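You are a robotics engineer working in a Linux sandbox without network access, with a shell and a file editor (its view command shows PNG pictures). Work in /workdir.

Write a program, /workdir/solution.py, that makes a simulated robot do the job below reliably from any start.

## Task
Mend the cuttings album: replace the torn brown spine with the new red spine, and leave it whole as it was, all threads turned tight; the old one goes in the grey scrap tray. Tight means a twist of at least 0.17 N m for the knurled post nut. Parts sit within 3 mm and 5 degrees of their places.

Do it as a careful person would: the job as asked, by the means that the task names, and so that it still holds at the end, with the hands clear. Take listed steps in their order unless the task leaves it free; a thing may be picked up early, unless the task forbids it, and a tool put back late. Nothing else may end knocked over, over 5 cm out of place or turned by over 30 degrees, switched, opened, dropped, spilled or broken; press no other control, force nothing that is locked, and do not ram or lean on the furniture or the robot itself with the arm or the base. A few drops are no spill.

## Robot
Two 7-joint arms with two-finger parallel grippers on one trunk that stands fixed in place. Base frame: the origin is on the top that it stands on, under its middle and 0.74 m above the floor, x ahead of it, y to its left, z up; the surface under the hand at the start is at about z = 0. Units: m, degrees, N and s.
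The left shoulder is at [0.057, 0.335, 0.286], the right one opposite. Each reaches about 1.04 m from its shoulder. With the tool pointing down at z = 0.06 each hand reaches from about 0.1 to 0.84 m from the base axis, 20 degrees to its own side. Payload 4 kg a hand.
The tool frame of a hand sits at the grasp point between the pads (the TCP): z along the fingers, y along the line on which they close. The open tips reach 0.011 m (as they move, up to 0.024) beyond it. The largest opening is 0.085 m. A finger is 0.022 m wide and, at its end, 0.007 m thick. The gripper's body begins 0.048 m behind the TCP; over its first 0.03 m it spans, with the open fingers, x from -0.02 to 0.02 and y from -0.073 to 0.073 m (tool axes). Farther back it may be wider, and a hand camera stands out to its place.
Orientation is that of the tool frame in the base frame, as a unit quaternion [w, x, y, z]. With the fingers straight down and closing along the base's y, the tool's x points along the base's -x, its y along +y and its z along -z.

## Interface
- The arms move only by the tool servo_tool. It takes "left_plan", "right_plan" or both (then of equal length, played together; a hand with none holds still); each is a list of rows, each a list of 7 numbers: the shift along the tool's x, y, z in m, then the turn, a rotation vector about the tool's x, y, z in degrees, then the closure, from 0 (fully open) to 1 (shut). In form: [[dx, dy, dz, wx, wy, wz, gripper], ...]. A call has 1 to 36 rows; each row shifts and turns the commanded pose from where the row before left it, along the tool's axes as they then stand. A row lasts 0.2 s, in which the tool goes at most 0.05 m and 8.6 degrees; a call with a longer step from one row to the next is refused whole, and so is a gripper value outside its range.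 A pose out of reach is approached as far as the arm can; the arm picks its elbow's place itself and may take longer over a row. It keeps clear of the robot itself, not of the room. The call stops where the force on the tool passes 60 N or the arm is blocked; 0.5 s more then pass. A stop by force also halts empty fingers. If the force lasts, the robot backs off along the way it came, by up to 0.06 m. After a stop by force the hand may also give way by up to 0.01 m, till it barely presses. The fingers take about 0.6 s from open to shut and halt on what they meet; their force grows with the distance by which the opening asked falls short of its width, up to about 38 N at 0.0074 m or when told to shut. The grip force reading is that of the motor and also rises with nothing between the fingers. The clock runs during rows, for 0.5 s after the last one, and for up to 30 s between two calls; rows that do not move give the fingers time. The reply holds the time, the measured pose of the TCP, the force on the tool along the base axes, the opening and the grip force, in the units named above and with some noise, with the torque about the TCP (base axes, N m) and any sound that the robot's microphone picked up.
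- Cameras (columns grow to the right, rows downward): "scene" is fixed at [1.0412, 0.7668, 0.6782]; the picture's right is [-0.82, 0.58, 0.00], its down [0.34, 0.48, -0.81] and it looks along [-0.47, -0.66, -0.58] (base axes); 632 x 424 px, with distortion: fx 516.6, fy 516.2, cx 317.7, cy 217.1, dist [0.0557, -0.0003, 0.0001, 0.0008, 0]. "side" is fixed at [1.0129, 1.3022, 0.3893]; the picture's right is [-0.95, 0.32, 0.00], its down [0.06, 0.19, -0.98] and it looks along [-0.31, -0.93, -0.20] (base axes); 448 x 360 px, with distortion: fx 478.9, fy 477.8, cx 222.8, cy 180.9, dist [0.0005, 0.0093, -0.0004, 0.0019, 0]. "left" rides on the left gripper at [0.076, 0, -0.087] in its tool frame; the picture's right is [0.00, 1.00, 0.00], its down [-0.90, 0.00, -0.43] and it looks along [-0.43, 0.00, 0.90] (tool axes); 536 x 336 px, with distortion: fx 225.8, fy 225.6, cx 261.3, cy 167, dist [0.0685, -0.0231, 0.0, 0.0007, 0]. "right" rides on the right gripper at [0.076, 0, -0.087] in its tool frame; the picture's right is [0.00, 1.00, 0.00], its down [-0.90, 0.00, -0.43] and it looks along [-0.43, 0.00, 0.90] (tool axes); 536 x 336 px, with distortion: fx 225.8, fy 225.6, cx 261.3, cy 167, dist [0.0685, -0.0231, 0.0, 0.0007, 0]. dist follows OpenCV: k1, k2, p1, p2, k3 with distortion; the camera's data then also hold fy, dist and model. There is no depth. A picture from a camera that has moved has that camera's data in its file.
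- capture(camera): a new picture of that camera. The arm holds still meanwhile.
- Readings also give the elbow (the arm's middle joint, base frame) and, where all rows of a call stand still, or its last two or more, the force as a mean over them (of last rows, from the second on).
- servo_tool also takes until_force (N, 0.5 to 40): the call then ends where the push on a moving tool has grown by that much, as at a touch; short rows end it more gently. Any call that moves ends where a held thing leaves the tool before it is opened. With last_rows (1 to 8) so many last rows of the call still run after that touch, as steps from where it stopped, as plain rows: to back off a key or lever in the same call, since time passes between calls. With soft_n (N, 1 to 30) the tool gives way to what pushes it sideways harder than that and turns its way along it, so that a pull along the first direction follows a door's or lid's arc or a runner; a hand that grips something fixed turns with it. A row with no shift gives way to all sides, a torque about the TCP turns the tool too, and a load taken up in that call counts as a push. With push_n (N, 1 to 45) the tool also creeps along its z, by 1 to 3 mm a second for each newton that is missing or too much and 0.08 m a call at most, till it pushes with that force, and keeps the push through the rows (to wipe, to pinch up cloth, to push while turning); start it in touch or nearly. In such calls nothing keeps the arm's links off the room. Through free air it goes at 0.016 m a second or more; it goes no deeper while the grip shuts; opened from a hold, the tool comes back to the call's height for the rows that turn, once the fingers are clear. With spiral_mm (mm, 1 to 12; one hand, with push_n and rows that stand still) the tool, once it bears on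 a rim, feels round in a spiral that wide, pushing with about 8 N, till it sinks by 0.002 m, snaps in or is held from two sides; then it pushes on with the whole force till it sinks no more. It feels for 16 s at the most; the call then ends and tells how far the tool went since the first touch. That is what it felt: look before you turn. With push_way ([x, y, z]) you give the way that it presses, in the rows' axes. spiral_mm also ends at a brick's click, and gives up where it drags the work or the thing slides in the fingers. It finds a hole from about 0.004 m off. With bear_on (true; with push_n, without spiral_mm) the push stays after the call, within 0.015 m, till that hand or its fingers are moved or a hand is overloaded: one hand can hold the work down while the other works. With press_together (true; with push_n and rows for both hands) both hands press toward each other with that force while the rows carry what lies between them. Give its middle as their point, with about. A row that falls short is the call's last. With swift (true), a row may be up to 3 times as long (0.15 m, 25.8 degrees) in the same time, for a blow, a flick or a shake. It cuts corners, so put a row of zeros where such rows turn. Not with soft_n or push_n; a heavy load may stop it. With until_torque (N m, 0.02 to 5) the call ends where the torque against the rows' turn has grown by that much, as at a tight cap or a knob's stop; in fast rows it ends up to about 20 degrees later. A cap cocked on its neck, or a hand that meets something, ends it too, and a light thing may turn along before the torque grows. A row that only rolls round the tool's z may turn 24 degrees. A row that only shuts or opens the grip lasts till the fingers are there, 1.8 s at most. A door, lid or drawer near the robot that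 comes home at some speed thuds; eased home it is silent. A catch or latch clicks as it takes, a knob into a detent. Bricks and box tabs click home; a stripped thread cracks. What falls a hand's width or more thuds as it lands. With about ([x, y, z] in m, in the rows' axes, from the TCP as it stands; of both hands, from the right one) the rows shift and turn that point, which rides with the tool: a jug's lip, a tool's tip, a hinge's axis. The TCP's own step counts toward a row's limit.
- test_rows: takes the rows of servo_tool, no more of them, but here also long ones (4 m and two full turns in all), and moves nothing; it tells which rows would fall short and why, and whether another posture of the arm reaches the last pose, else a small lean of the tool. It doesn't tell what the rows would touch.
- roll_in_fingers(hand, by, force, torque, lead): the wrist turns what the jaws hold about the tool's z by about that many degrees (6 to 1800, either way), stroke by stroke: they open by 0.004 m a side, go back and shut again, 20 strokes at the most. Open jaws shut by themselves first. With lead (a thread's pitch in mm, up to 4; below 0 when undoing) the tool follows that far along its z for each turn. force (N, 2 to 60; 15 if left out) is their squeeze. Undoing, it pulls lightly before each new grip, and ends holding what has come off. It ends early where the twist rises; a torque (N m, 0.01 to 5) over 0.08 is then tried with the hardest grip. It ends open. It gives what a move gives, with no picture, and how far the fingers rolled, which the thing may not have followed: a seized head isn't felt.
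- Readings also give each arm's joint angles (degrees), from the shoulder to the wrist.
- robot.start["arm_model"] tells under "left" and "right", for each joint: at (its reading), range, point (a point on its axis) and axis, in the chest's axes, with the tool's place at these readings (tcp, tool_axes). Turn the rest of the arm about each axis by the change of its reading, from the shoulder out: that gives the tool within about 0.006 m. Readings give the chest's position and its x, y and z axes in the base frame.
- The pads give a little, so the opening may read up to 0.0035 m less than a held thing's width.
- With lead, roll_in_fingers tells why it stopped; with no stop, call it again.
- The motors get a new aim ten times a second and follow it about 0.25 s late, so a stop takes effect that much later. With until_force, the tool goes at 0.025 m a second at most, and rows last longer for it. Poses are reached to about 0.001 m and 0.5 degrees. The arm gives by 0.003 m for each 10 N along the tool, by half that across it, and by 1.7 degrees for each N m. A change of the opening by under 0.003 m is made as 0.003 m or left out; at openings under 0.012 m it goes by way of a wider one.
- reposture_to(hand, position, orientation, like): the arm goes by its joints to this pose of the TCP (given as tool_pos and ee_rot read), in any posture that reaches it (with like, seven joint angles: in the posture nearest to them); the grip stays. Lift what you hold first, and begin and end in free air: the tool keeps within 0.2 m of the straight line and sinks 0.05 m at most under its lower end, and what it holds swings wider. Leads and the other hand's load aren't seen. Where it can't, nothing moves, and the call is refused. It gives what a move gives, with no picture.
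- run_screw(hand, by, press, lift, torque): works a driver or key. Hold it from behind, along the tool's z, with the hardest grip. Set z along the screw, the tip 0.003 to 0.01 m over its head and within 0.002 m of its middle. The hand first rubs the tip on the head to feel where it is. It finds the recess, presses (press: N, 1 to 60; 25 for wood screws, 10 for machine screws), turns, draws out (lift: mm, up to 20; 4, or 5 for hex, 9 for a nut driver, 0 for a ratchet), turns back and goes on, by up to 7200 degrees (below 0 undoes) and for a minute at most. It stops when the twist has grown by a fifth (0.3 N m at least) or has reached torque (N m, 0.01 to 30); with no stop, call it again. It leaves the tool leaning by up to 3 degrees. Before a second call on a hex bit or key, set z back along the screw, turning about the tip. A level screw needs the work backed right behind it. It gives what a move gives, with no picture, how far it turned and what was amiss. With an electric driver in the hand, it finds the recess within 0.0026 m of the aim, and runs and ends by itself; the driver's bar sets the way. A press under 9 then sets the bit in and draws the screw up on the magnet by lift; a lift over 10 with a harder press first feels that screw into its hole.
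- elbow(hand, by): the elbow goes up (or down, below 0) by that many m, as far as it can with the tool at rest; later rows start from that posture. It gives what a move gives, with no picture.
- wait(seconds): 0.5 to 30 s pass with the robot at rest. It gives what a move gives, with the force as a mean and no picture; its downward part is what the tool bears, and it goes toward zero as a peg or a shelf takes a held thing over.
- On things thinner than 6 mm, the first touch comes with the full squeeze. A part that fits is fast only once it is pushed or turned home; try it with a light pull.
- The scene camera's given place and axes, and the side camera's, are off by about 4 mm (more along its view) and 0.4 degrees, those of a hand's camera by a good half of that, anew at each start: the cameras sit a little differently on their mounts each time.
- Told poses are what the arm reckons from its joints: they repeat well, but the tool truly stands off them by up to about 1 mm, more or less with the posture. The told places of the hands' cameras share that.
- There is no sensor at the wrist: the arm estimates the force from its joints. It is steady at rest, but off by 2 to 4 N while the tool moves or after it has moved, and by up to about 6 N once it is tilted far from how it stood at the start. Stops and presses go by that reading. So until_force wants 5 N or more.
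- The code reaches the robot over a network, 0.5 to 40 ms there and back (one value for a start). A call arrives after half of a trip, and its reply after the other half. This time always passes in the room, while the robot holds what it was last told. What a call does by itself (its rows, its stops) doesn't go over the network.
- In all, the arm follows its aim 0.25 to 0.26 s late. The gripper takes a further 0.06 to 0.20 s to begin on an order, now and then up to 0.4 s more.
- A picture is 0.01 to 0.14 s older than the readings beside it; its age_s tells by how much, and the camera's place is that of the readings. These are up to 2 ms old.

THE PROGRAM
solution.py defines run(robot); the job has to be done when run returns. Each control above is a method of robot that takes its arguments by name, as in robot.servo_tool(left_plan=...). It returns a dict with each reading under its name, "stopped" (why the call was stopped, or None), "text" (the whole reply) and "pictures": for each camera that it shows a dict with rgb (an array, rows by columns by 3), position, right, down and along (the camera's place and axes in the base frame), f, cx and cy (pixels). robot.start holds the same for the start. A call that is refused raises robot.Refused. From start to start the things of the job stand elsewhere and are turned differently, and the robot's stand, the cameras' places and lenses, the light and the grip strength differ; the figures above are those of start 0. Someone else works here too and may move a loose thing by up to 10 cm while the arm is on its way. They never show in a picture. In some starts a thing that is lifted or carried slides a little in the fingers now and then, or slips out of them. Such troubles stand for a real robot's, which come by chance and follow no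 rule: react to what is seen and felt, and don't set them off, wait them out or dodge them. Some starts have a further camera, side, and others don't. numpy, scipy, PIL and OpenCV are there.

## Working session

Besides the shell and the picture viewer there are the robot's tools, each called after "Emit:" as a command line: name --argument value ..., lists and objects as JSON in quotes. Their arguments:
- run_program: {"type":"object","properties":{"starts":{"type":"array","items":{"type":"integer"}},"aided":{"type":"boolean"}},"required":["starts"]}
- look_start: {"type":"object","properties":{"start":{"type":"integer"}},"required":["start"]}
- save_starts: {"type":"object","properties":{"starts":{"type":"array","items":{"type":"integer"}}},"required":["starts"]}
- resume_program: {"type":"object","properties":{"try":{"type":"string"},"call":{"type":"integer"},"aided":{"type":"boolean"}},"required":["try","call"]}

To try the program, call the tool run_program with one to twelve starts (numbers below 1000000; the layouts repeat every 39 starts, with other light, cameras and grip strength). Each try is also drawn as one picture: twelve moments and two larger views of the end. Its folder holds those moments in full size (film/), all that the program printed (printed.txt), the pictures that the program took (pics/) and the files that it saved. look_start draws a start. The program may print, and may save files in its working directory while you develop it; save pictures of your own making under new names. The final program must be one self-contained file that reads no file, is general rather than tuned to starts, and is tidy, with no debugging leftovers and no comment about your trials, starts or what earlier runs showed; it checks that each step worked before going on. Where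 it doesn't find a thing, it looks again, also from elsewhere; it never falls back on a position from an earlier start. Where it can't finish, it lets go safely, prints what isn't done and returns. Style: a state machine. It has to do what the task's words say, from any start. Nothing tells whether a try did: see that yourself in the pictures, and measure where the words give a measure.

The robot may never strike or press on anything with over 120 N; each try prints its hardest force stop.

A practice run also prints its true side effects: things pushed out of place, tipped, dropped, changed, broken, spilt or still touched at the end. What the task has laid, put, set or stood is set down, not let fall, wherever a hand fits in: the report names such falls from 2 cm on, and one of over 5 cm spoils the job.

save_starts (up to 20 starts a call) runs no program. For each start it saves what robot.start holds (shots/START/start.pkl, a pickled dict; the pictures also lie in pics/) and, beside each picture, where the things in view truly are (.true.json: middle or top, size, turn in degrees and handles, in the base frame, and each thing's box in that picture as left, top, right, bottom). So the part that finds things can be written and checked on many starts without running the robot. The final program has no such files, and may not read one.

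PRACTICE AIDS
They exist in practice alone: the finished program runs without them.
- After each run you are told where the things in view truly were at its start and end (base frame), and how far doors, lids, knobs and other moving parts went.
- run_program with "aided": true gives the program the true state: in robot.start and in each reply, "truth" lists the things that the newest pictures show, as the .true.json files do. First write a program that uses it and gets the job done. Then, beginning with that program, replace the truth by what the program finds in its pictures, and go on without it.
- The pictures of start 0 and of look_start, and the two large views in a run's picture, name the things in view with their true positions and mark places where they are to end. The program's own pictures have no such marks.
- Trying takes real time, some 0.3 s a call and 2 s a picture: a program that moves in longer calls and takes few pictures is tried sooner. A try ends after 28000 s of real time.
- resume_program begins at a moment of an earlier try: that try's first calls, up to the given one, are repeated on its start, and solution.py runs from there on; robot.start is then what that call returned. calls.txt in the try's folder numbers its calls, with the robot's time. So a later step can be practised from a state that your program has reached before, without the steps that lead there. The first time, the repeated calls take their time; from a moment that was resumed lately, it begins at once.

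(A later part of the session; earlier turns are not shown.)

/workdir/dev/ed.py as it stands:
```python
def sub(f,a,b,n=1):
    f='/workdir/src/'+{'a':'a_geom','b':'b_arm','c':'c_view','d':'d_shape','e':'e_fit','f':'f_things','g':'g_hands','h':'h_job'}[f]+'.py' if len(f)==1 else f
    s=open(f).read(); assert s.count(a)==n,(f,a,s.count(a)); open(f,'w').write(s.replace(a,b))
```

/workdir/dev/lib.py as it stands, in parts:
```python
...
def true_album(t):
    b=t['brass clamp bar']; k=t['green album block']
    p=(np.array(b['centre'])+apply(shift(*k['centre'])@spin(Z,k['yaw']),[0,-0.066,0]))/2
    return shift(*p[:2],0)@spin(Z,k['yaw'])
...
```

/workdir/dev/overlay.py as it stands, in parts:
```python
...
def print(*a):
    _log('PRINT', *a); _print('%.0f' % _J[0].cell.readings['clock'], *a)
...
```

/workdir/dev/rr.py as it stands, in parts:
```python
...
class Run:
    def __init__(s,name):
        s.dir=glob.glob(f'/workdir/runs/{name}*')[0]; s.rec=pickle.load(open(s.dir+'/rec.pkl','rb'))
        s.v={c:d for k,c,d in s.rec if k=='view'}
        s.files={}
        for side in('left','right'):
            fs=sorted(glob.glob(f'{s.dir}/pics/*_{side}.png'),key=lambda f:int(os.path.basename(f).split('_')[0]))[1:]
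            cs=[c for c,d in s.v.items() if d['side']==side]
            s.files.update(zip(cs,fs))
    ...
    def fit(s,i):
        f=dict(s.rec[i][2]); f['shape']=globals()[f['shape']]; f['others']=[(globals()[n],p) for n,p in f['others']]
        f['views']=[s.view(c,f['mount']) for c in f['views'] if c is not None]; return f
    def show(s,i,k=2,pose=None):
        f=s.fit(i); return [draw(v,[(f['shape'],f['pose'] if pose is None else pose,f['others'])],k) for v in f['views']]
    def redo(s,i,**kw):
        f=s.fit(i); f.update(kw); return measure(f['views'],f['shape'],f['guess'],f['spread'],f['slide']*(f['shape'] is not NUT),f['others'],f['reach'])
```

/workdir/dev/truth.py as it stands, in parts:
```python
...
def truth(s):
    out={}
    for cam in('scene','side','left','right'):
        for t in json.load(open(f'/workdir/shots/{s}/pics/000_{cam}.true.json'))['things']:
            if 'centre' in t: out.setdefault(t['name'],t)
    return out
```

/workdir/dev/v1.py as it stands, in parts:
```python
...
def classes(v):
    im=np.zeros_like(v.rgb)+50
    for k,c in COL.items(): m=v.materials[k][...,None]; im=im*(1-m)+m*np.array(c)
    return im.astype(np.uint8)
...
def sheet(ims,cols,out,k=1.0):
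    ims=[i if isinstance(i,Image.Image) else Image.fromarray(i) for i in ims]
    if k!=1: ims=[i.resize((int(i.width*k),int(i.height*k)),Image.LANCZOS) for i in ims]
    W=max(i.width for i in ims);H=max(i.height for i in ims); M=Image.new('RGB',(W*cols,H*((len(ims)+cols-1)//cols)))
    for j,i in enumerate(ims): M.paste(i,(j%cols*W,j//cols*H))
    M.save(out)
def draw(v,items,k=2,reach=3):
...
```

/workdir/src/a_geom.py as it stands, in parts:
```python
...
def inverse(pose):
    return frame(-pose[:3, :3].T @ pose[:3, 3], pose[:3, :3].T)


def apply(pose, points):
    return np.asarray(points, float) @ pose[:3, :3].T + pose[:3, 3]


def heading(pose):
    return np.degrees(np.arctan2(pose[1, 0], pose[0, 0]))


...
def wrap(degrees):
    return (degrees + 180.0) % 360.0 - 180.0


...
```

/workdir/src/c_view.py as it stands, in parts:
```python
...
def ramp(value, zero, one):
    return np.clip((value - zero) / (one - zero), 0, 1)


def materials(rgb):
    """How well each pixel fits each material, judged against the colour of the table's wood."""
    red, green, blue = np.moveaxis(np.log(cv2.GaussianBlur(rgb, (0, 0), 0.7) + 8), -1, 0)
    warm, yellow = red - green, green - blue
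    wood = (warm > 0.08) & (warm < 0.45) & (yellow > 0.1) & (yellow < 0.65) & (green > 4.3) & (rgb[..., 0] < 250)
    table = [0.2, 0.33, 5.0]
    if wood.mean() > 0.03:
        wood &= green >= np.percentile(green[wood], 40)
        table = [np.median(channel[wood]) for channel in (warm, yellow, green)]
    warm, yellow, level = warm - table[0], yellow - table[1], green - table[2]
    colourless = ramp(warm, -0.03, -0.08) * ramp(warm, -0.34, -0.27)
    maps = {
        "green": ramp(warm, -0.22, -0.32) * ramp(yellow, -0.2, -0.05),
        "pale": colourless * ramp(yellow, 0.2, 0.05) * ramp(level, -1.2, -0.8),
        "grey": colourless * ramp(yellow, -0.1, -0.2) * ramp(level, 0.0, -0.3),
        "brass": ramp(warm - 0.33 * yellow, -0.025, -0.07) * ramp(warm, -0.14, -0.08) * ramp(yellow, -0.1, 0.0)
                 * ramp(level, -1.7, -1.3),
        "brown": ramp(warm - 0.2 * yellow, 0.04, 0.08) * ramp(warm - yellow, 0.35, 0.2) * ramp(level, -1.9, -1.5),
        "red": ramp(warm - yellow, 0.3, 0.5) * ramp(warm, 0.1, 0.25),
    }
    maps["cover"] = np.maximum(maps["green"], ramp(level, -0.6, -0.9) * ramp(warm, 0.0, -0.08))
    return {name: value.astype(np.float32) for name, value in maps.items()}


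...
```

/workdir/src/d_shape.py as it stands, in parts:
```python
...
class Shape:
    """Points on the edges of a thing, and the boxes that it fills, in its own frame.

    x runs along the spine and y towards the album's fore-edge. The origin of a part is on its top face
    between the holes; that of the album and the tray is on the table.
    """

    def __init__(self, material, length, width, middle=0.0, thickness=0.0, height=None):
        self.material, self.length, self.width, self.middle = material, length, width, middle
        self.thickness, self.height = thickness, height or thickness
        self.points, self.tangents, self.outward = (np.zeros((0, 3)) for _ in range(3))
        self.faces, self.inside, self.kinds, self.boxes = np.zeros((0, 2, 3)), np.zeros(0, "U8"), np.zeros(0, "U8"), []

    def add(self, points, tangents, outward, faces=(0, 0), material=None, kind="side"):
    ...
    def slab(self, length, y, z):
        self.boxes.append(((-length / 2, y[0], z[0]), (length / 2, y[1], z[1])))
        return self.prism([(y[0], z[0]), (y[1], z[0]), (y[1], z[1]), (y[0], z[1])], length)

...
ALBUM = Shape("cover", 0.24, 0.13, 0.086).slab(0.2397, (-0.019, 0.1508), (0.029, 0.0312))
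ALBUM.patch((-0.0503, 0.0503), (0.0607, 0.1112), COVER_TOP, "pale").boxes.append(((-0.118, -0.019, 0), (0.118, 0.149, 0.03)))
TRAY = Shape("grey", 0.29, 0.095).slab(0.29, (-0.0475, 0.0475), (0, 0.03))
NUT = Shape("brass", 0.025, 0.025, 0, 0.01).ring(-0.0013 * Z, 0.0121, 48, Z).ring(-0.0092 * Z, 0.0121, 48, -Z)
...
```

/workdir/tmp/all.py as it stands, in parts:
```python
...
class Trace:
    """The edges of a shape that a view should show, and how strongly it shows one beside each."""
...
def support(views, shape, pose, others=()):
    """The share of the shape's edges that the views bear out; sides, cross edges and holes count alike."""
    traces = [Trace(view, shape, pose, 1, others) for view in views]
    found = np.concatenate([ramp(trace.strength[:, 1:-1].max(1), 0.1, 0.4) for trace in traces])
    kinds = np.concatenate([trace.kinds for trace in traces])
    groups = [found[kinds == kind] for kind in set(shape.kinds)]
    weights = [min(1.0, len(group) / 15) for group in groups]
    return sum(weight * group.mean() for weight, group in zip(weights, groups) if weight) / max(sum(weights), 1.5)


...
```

View /workdir/tmp/a.png

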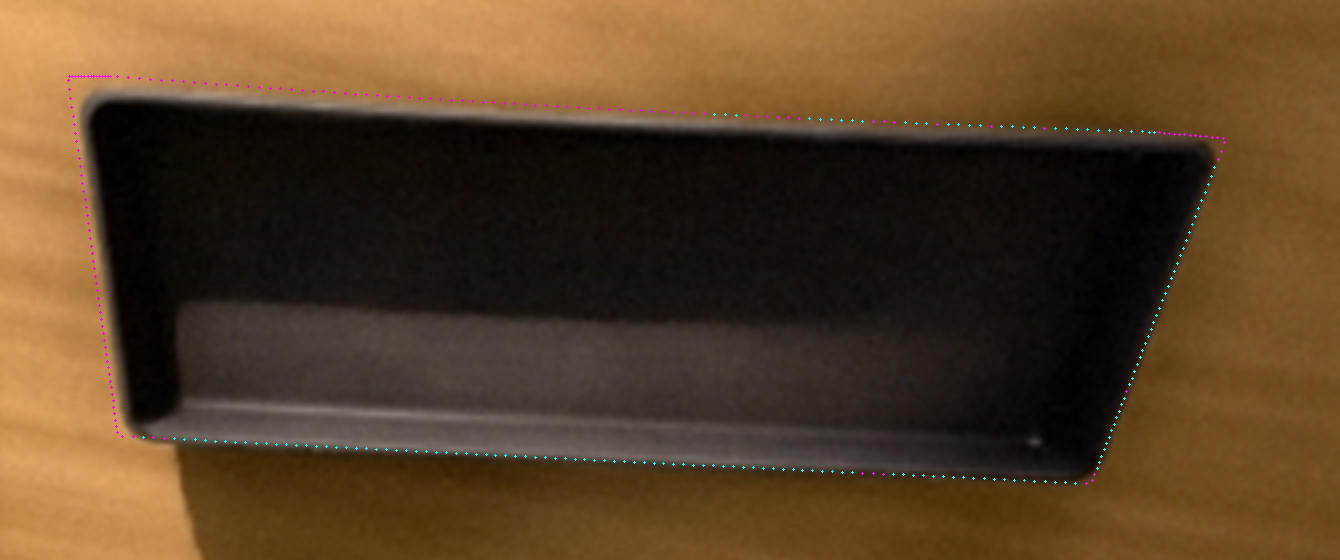

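```bash
cd /workdir; python3 - <<'E'
exec(open('/workdir/dev/rr.py').read())
D={}
for s in range(39):
    t=truth(s); A=inverse(true_album(t))
    for k,v in t.items():
        if any(w in k for w in('tray','red spine','rest','leaflet','hamper','sheet','card')): D.setdefault(k,[]).append([*apply(A,v['centre'])[:2],wrap(v['yaw']-heading(true_album(t)))/1000,*v['size'][:2]])
for k,v in D.items(): v=np.array(v); print(k,len(v),v.min(0),v.max(0))
print(sorted({k for s in range(39) for k in truth(s)}))
E
cat dev/ed.py; cat dev/mock.py | head -70
```

```text
new red spine 39 [ 0.2437 -0.1167 -0.176   0.24    0.044 ] [0.3779 0.2737 0.179  0.24   0.044 ]
grey scrap tray 39 [-0.3619 -0.1434 -0.046   0.29    0.095 ] [-0.2213  0.2973  0.042   0.29    0.095 ]
spine rest 38 [ 0.2054 -0.1108 -0.042   0.22    0.07  ] [0.3579 0.2837 0.065  0.22   0.07  ]
album leaflet 39 [-0.27    0.2407 -0.052   0.42    0.193 ] [0.2155 0.4872 0.045  0.42   0.193 ]
small linen hamper 33 [-0.5933 -0.0741 -0.037   0.165   0.215 ] [-0.2569  0.6016  0.035   0.165   0.215 ]
['album leaflet', 'brass clamp bar', 'green album block', 'grey scrap tray', 'knurled post nut', 'new red spine', 'packing strip', 'red patch lead', 'red patch plug', 'small linen hamper', 'small yellow t-shirt', 'spine rest', 'torn brown spine', 'white patch lead', 'white patch plug']
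def sub(f,a,b,n=1):
    f='/workdir/src/'+{'a':'a_geom','b':'b_arm','c':'c_view','d':'d_shape','e':'e_fit','f':'f_things','g':'g_hands','h':'h_job'}[f]+'.py' if len(f)==1 else f
    s=open(f).read(); assert s.count(a)==n,(f,a,s.count(a)); open(f,'w').write(s.replace(a,b))
exec(open('/workdir/dev/lib.py').read())
import types
class Mock:
    class Refused(Exception): pass
    def __init__(s,n):
        s.n=n; s.t=truth(n); s.start=start(n); s.r=dict(s.start); s.clock=0; s.bad=collections.defaultdict(float); s.turns=0; s.notes=[]
        s.P={}; s.J={}
        for k in('left','right'):
            w,x,y,z=s.r[k+'_ee_rot']; s.P[k]=frame(s.r[k+'_tool_pos'],Rotation.from_quat([x,y,z,w]).as_matrix()); s.J[k]=s.r[k+'_joint angles'][6]*(1 if k=='left' else -1)
    def arm(s,k): return [a for a in s.job.cell.arms if a.side==k][0]
    def out(s,**kw):
        for k in('left','right'):
            x,y,z,w=Rotation.from_matrix(s.P[k][:3,:3]).as_quat(); s.r[k+'_ee_rot']=[w,x,y,z]; s.r[k+'_tool_pos']=s.P[k][:3,3].tolist()
            if s.J[k] is not None: s.r[k+'_joint angles']=[0]*6+[s.J[k]*(1 if k=='left' else -1)]; s.r[k+'_elbow']=[0.057,.335*(1 if k=='left' else -1),.7]
        return {**s.r,'stopped':None,'clock':s.clock,**kw}
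    def note(s,k,v):
        if v>s.bad[k]: s.bad[k]=v; s.bad_at[k]=s.state
    bad_at={}
    def check(s,k):
        a=s.arm(k); P=s.P[k]; tw=a.twist(P); s.J[k]=tw if s.J[k] is None else s.J[k]+wrap(tw-s.J[k])
        st=np.linalg.norm(apply(P,WRIST)-a.shoulder)
        if os.environ.get('V') and st>.73: sys.stdout.write(f'{s.state} {k} {P[:3,3]} {st:.3f} tw {tw:.0f}\n')
        s.note('long',st); s.note('short',1-st); s.note('twist',abs(s.J[k])*(P[2,3]<.29 or s.state!='SURVEY'))
        pts=[[x,y,z] for x in(-.02,.02) for y in(-.073,.073) for z in(-.048,-.09)]+[[.1,y,z] for y in(-.03,.03) for z in(-.065,-.11)]+[[0,y,.02] for y in(-.05,.05)]+[[x,y,z] for x,y in((.05,0),(-.05,0),(0,.05),(0,-.05)) for z in(-.2,-.31)]
        pts=apply(P,pts)
        if a.load: sh=a.load.shape; pts=np.r_[pts,apply(P@a.load.local,[[x*sh.length/2,y*sh.width/2,z] for x in(-1,0,1) for y in(-1,1) for z in(0,-sh.height)])]
        s.note('wall',-pts[:,1].min()+s.t.get('small linen hamper',{'centre':[0,-.6]})['centre'][1]+0.15)
        s.note('base',0.3-np.linalg.norm(pts[:,:2]-a.other_base,axis=1).min())
        for name in('album leaflet','small linen hamper'):
            if name not in s.t: continue
            t=s.t[name]; F=true_flat(t); L,W,H=t['size']
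            if (F[:2,1]@(s.A[:2,3]-F[:2,3]))<0: F=F@spin(Z,180)
            q=apply(inverse(F),pts); d=np.c_[abs(q[:,0])-L/2,abs(q[:,1])-W/2,q[:,2]-max(H,.133)]
            if 'leaf' in name: d=np.c_[d,((q[:,1]-W/2)*H+q[:,2]*W)/np.hypot(H,W)]
            s.note(name[-6:],0.3-d.max(1).min())
    def servo_tool(s,left_plan=None,right_plan=None,**o):
        k='left' if left_plan else 'right'; rows=left_plan or right_plan; assert len(rows)<=36
        for r in rows:
            assert np.linalg.norm(r[:3])<=.05 and np.linalg.norm(r[3:6])<=8.6 and 0<=r[6]<=1,r
            s.P[k]=s.P[k]@frame(r[:3],turn(r[3:6])); s.check(k); s.clock+=.2
        a=s.arm(k); s.r[k+'_grip_width']=max((1-r[6])*.085,a.load.shape.width if a.load else 0); s.clock+=.5
        return s.out()
    def elbow(s,**k): s.clock+=2; return s.out()
    def roll_in_fingers(s,hand,by,**k):
        s.turns+=1; s.clock+=50
        return s.out(**{'fingers rolled':by,'stopped':None if s.turns%3 else 'it has come off' if by<0 else 'rose to the torque'})
class V:
    mount=np.eye(4)
def mock(n):
    R=Mock(n); t=R.t; R.A=true_album(t); T={'album':R.A,'red spine':true_red(t['new red spine']),'scrap tray':true_flat(t['grey scrap tray'])}
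    Arm.look=lambda s:V(); Eyes.overview=lambda s:[]; Eyes.sightings=lambda s,th,v:[at_height(shift(*T[th.name][:3,3])@spin(Z,heading(T[th.name])),0)]
    Eyes.fit=lambda s,th,v,g,*a,**k:(g,1.0)
    def ident(s,th,v,p): th.put(T[th.name],None,'loose'); return True
    Eyes.identify=ident
    G=globals(); G['patches']=lambda *a:[R.A@shift(0,.086)]; G['fit_edges']=lambda v,s,g,*a:g; G['support']=lambda v,s,p,*a:1.0 if gap(p,R.A)[1]<5 else 0
    def lower(s,place,slack): s.arm.feel(s.tool_for(place)); return True
    Hands.lower=lower
    job=R.job=Job(R)
    def lift(s,part,grasp):
        c=s.choice; d=np.degrees(np.arcsin(abs(grasp[1,2]))); R.notes.append(part.name.split()[0 if 'spine' in part.name else 1][:3]+':'+c[1].side[0]+('%+d'%c[3] if c[3] else '')+('@%d'%round((grasp@shift(z=.022))[0,3]*100) if abs((grasp@shift(z=.022))[0,3])>.01 else '')+('d%.0f'%d if d>1 else '')); return LIFT(s,part,grasp)
    Hands.lift=lift
    for st in State:
        if st is not State.DONE:
            def wrapd(f=getattr(job,st.name.lower()),st=st): R.state=st.name; return f()
            setattr(job,st.name.lower(),wrapd)
    G['print']=lambda *a:R.notes.append(a[0]) if 'mended' not in a[0] else None
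    job.run(); del G['print']
    b=R.bad; print(n,'t%.0f long %.3f short %.3f tw %.0f base %.2f leaf %.2f ham %.2f wall %.2f'%(R.clock,b['long'],1-b['short'],b['twist'],.3-b['base'],.3-b['eaflet'],.3-b['hamper'],.3-b['wall']),' '.join(R.notes),{k:v for k,v in R.bad_at.items() if (k=='long' and b[k]>.7245) or (k=='twist' and b[k]>160) or (k in('eaflet','hamper','base') and b[k]>.275) or (k=='short' and b[k]>.735)} or '')
LIFT=Hands.lift
for n in (map(int,sys.argv[1:]) if len(sys.argv)>1 else range(39)): mock(n)
```

```bash
cd /workdir; python3 - <<'E'
exec(open('/workdir/dev/ed.py').read())
# --- colours
sub('c','''    colourless = ramp(warm, -0.03, -0.08) * ramp(warm, -0.34, -0.27)
''','''    colourless = ramp(warm, -0.03, -0.08) * ramp(warm, -0.34, -0.27)
    glare = ramp(rgb[..., 0], 244, 252)  # with red clipped, only the yellowness tells brass from paper
''')
sub('c','''        "pale": colourless * ramp(yellow, 0.2, 0.05) * ramp(level, -1.2, -0.8),
        "grey": colourless * ramp(yellow, -0.1, -0.2) * ramp(level, 0.0, -0.3),
        "brass": ramp(warm - 0.33 * yellow, -0.025, -0.07) * ramp(warm, -0.14, -0.08) * ramp(yellow, -0.1, 0.0)
                 * ramp(level, -1.7, -1.3),
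''','''        "pale": np.maximum(colourless * ramp(yellow, 0.2, 0.05) * ramp(level, -1.2, -0.8) * (1 - glare),
                           glare * ramp(yellow, -0.11, -0.17)),
        "grey": np.maximum(colourless * ramp(yellow, -0.1, -0.2) * ramp(level, 0.0, -0.3), ramp(level, -1.7, -2.1)),
        "brass": np.maximum(ramp(warm - 0.33 * yellow, -0.025, -0.07) * ramp(warm, -0.14, -0.08) * ramp(yellow, -0.1, 0.0)
                            * ramp(level, -1.7, -1.3), glare * ramp(warm, -0.03, -0.08) * ramp(yellow, -0.1, -0.04)),
''')
# --- soft outlines
sub('d','''    def __init__(self, material, length, width, middle=0.0, thickness=0.0, height=None):
''','''    def __init__(self, material, length, width, middle=0.0, thickness=0.0, height=None, blur=1):
''')
sub('d','''        self.thickness, self.height = thickness, height or thickness
''','''        self.thickness, self.height, self.blur = thickness, height or thickness, blur
''')
sub('d','''    between the holes; that of the album and the tray is on the table.
''','''    between the holes; that of the album and the tray is on the table. blur is how many pixels an edge may be off.
''')
sub('d','''TRAY = Shape("grey", 0.29, 0.095).slab(0.29, (-0.0475, 0.0475), (0, 0.03))''','''TRAY = Shape("grey", 0.29, 0.095, blur=3).slab(0.287, (-0.046, 0.046), (0.003, 0.03))''')
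sub('e','traces = [Trace(view, shape, pose, 1, others) for view in views]','traces = [Trace(view, shape, pose, shape.blur, others) for view in views]')
E
python3 - <<'E'
exec(open('/workdir/dev/rr.py').read())
for name in('014_start4','014_start6'):
    R=Run(name); o=[]
    for i,(k,c,d) in enumerate(R.rec):
        if k=='fit' and c<170+400*(name[-1]=='6') and None not in d['views']:
            p,s=R.redo(i)
            if abs(s-d['score'])>.05: o.append('%d %s %.2f>%.2f'%(i,d['shape'],d['score'],s))
    print(name,o)
R=Run('014_start4'); f=R.fit(23); ims=[]
for v in f['views'][:2]: ims+= [draw(v,[(f['shape'],f['pose'],f['others'])],1),classes(v)]
sheet(ims,4,'/workdir/tmp/a.png',0.7)
E
```

```text
014_start4 ['23 BAR 0.47>0.85', '48 BAR 0.58>0.85', '70 NUT 0.35>0.42']
014_start6 ['54 ALBUM 0.77>0.56', '63 STRIP 0.97>0.77', '64 ALBUM 0.93>0.85', '69 TRAY 0.74>0.99', '80 TRAY 0.48>0.94', '89 TRAY 0.67>0.99', '90 TRAY 0.19>0.29', '101 TRAY 0.62>0.99', '134 STRIP 1.00>0.93', '137 STRIP 0.95>0.84', '152 ALBUM 0.96>0.84']
```

View /workdir/tmp/a.png

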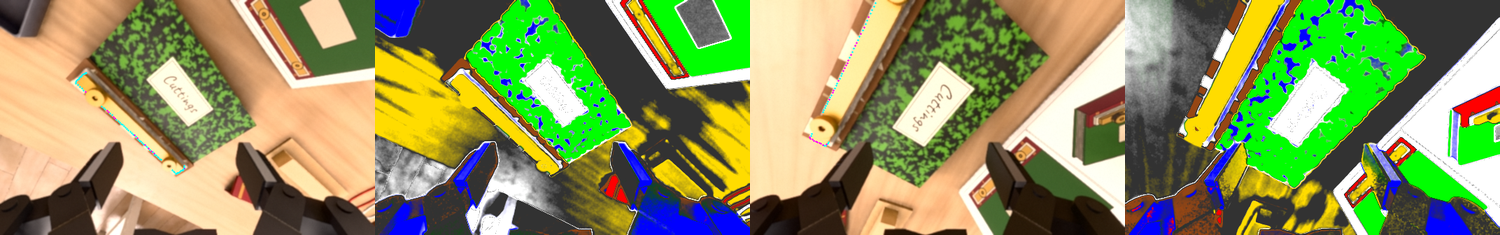

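```bash
cd /workdir; python3 - <<'E'
exec(open('/workdir/dev/ed.py').read())
sub('c','''        "pale": np.maximum(colourless * ramp(yellow, 0.2, 0.05) * ramp(level, -1.2, -0.8) * (1 - glare),
                           glare * ramp(yellow, -0.11, -0.17)),
''','''        "pale": np.maximum(colourless * ramp(yellow, 0.2, 0.05) * ramp(level, -1.2, -0.8), glare * ramp(yellow, -0.11, -0.17)),
''')
exec(open('/workdir/dev/rr.py').read())
R=Run('014_start6'); ims=[]
for i in(54,84,141,164):
    f=R.fit(i); v=f['views'][0]; p,s=R.redo(i); t=Trace(v,ALBUM,p,1,f['others']); fo=ramp(t.strength[:,1:-1].max(1),.1,.4)
    print(i,'%.2f'%s,{k:(int((t.kinds==k).sum()),round(float(fo[t.kinds==k].mean()),2)) for k in set(t.kinds)})
    ims+=R.show(i,2,p)
sheet(ims,2,'/workdir/tmp/a.png',0.75)
E
```

```text
54 0.77 {np.str_('across'): (5, 0.8), np.str_('side'): (142, 0.89)}
84 0.69 {np.str_('across'): (1, 0.91), np.str_('side'): (151, 0.97)}
141 0.71 {np.str_('across'): (2, 1.0), np.str_('side'): (184, 0.94)}
164 0.67 {np.str_('side'): (197, 1.0)}
```

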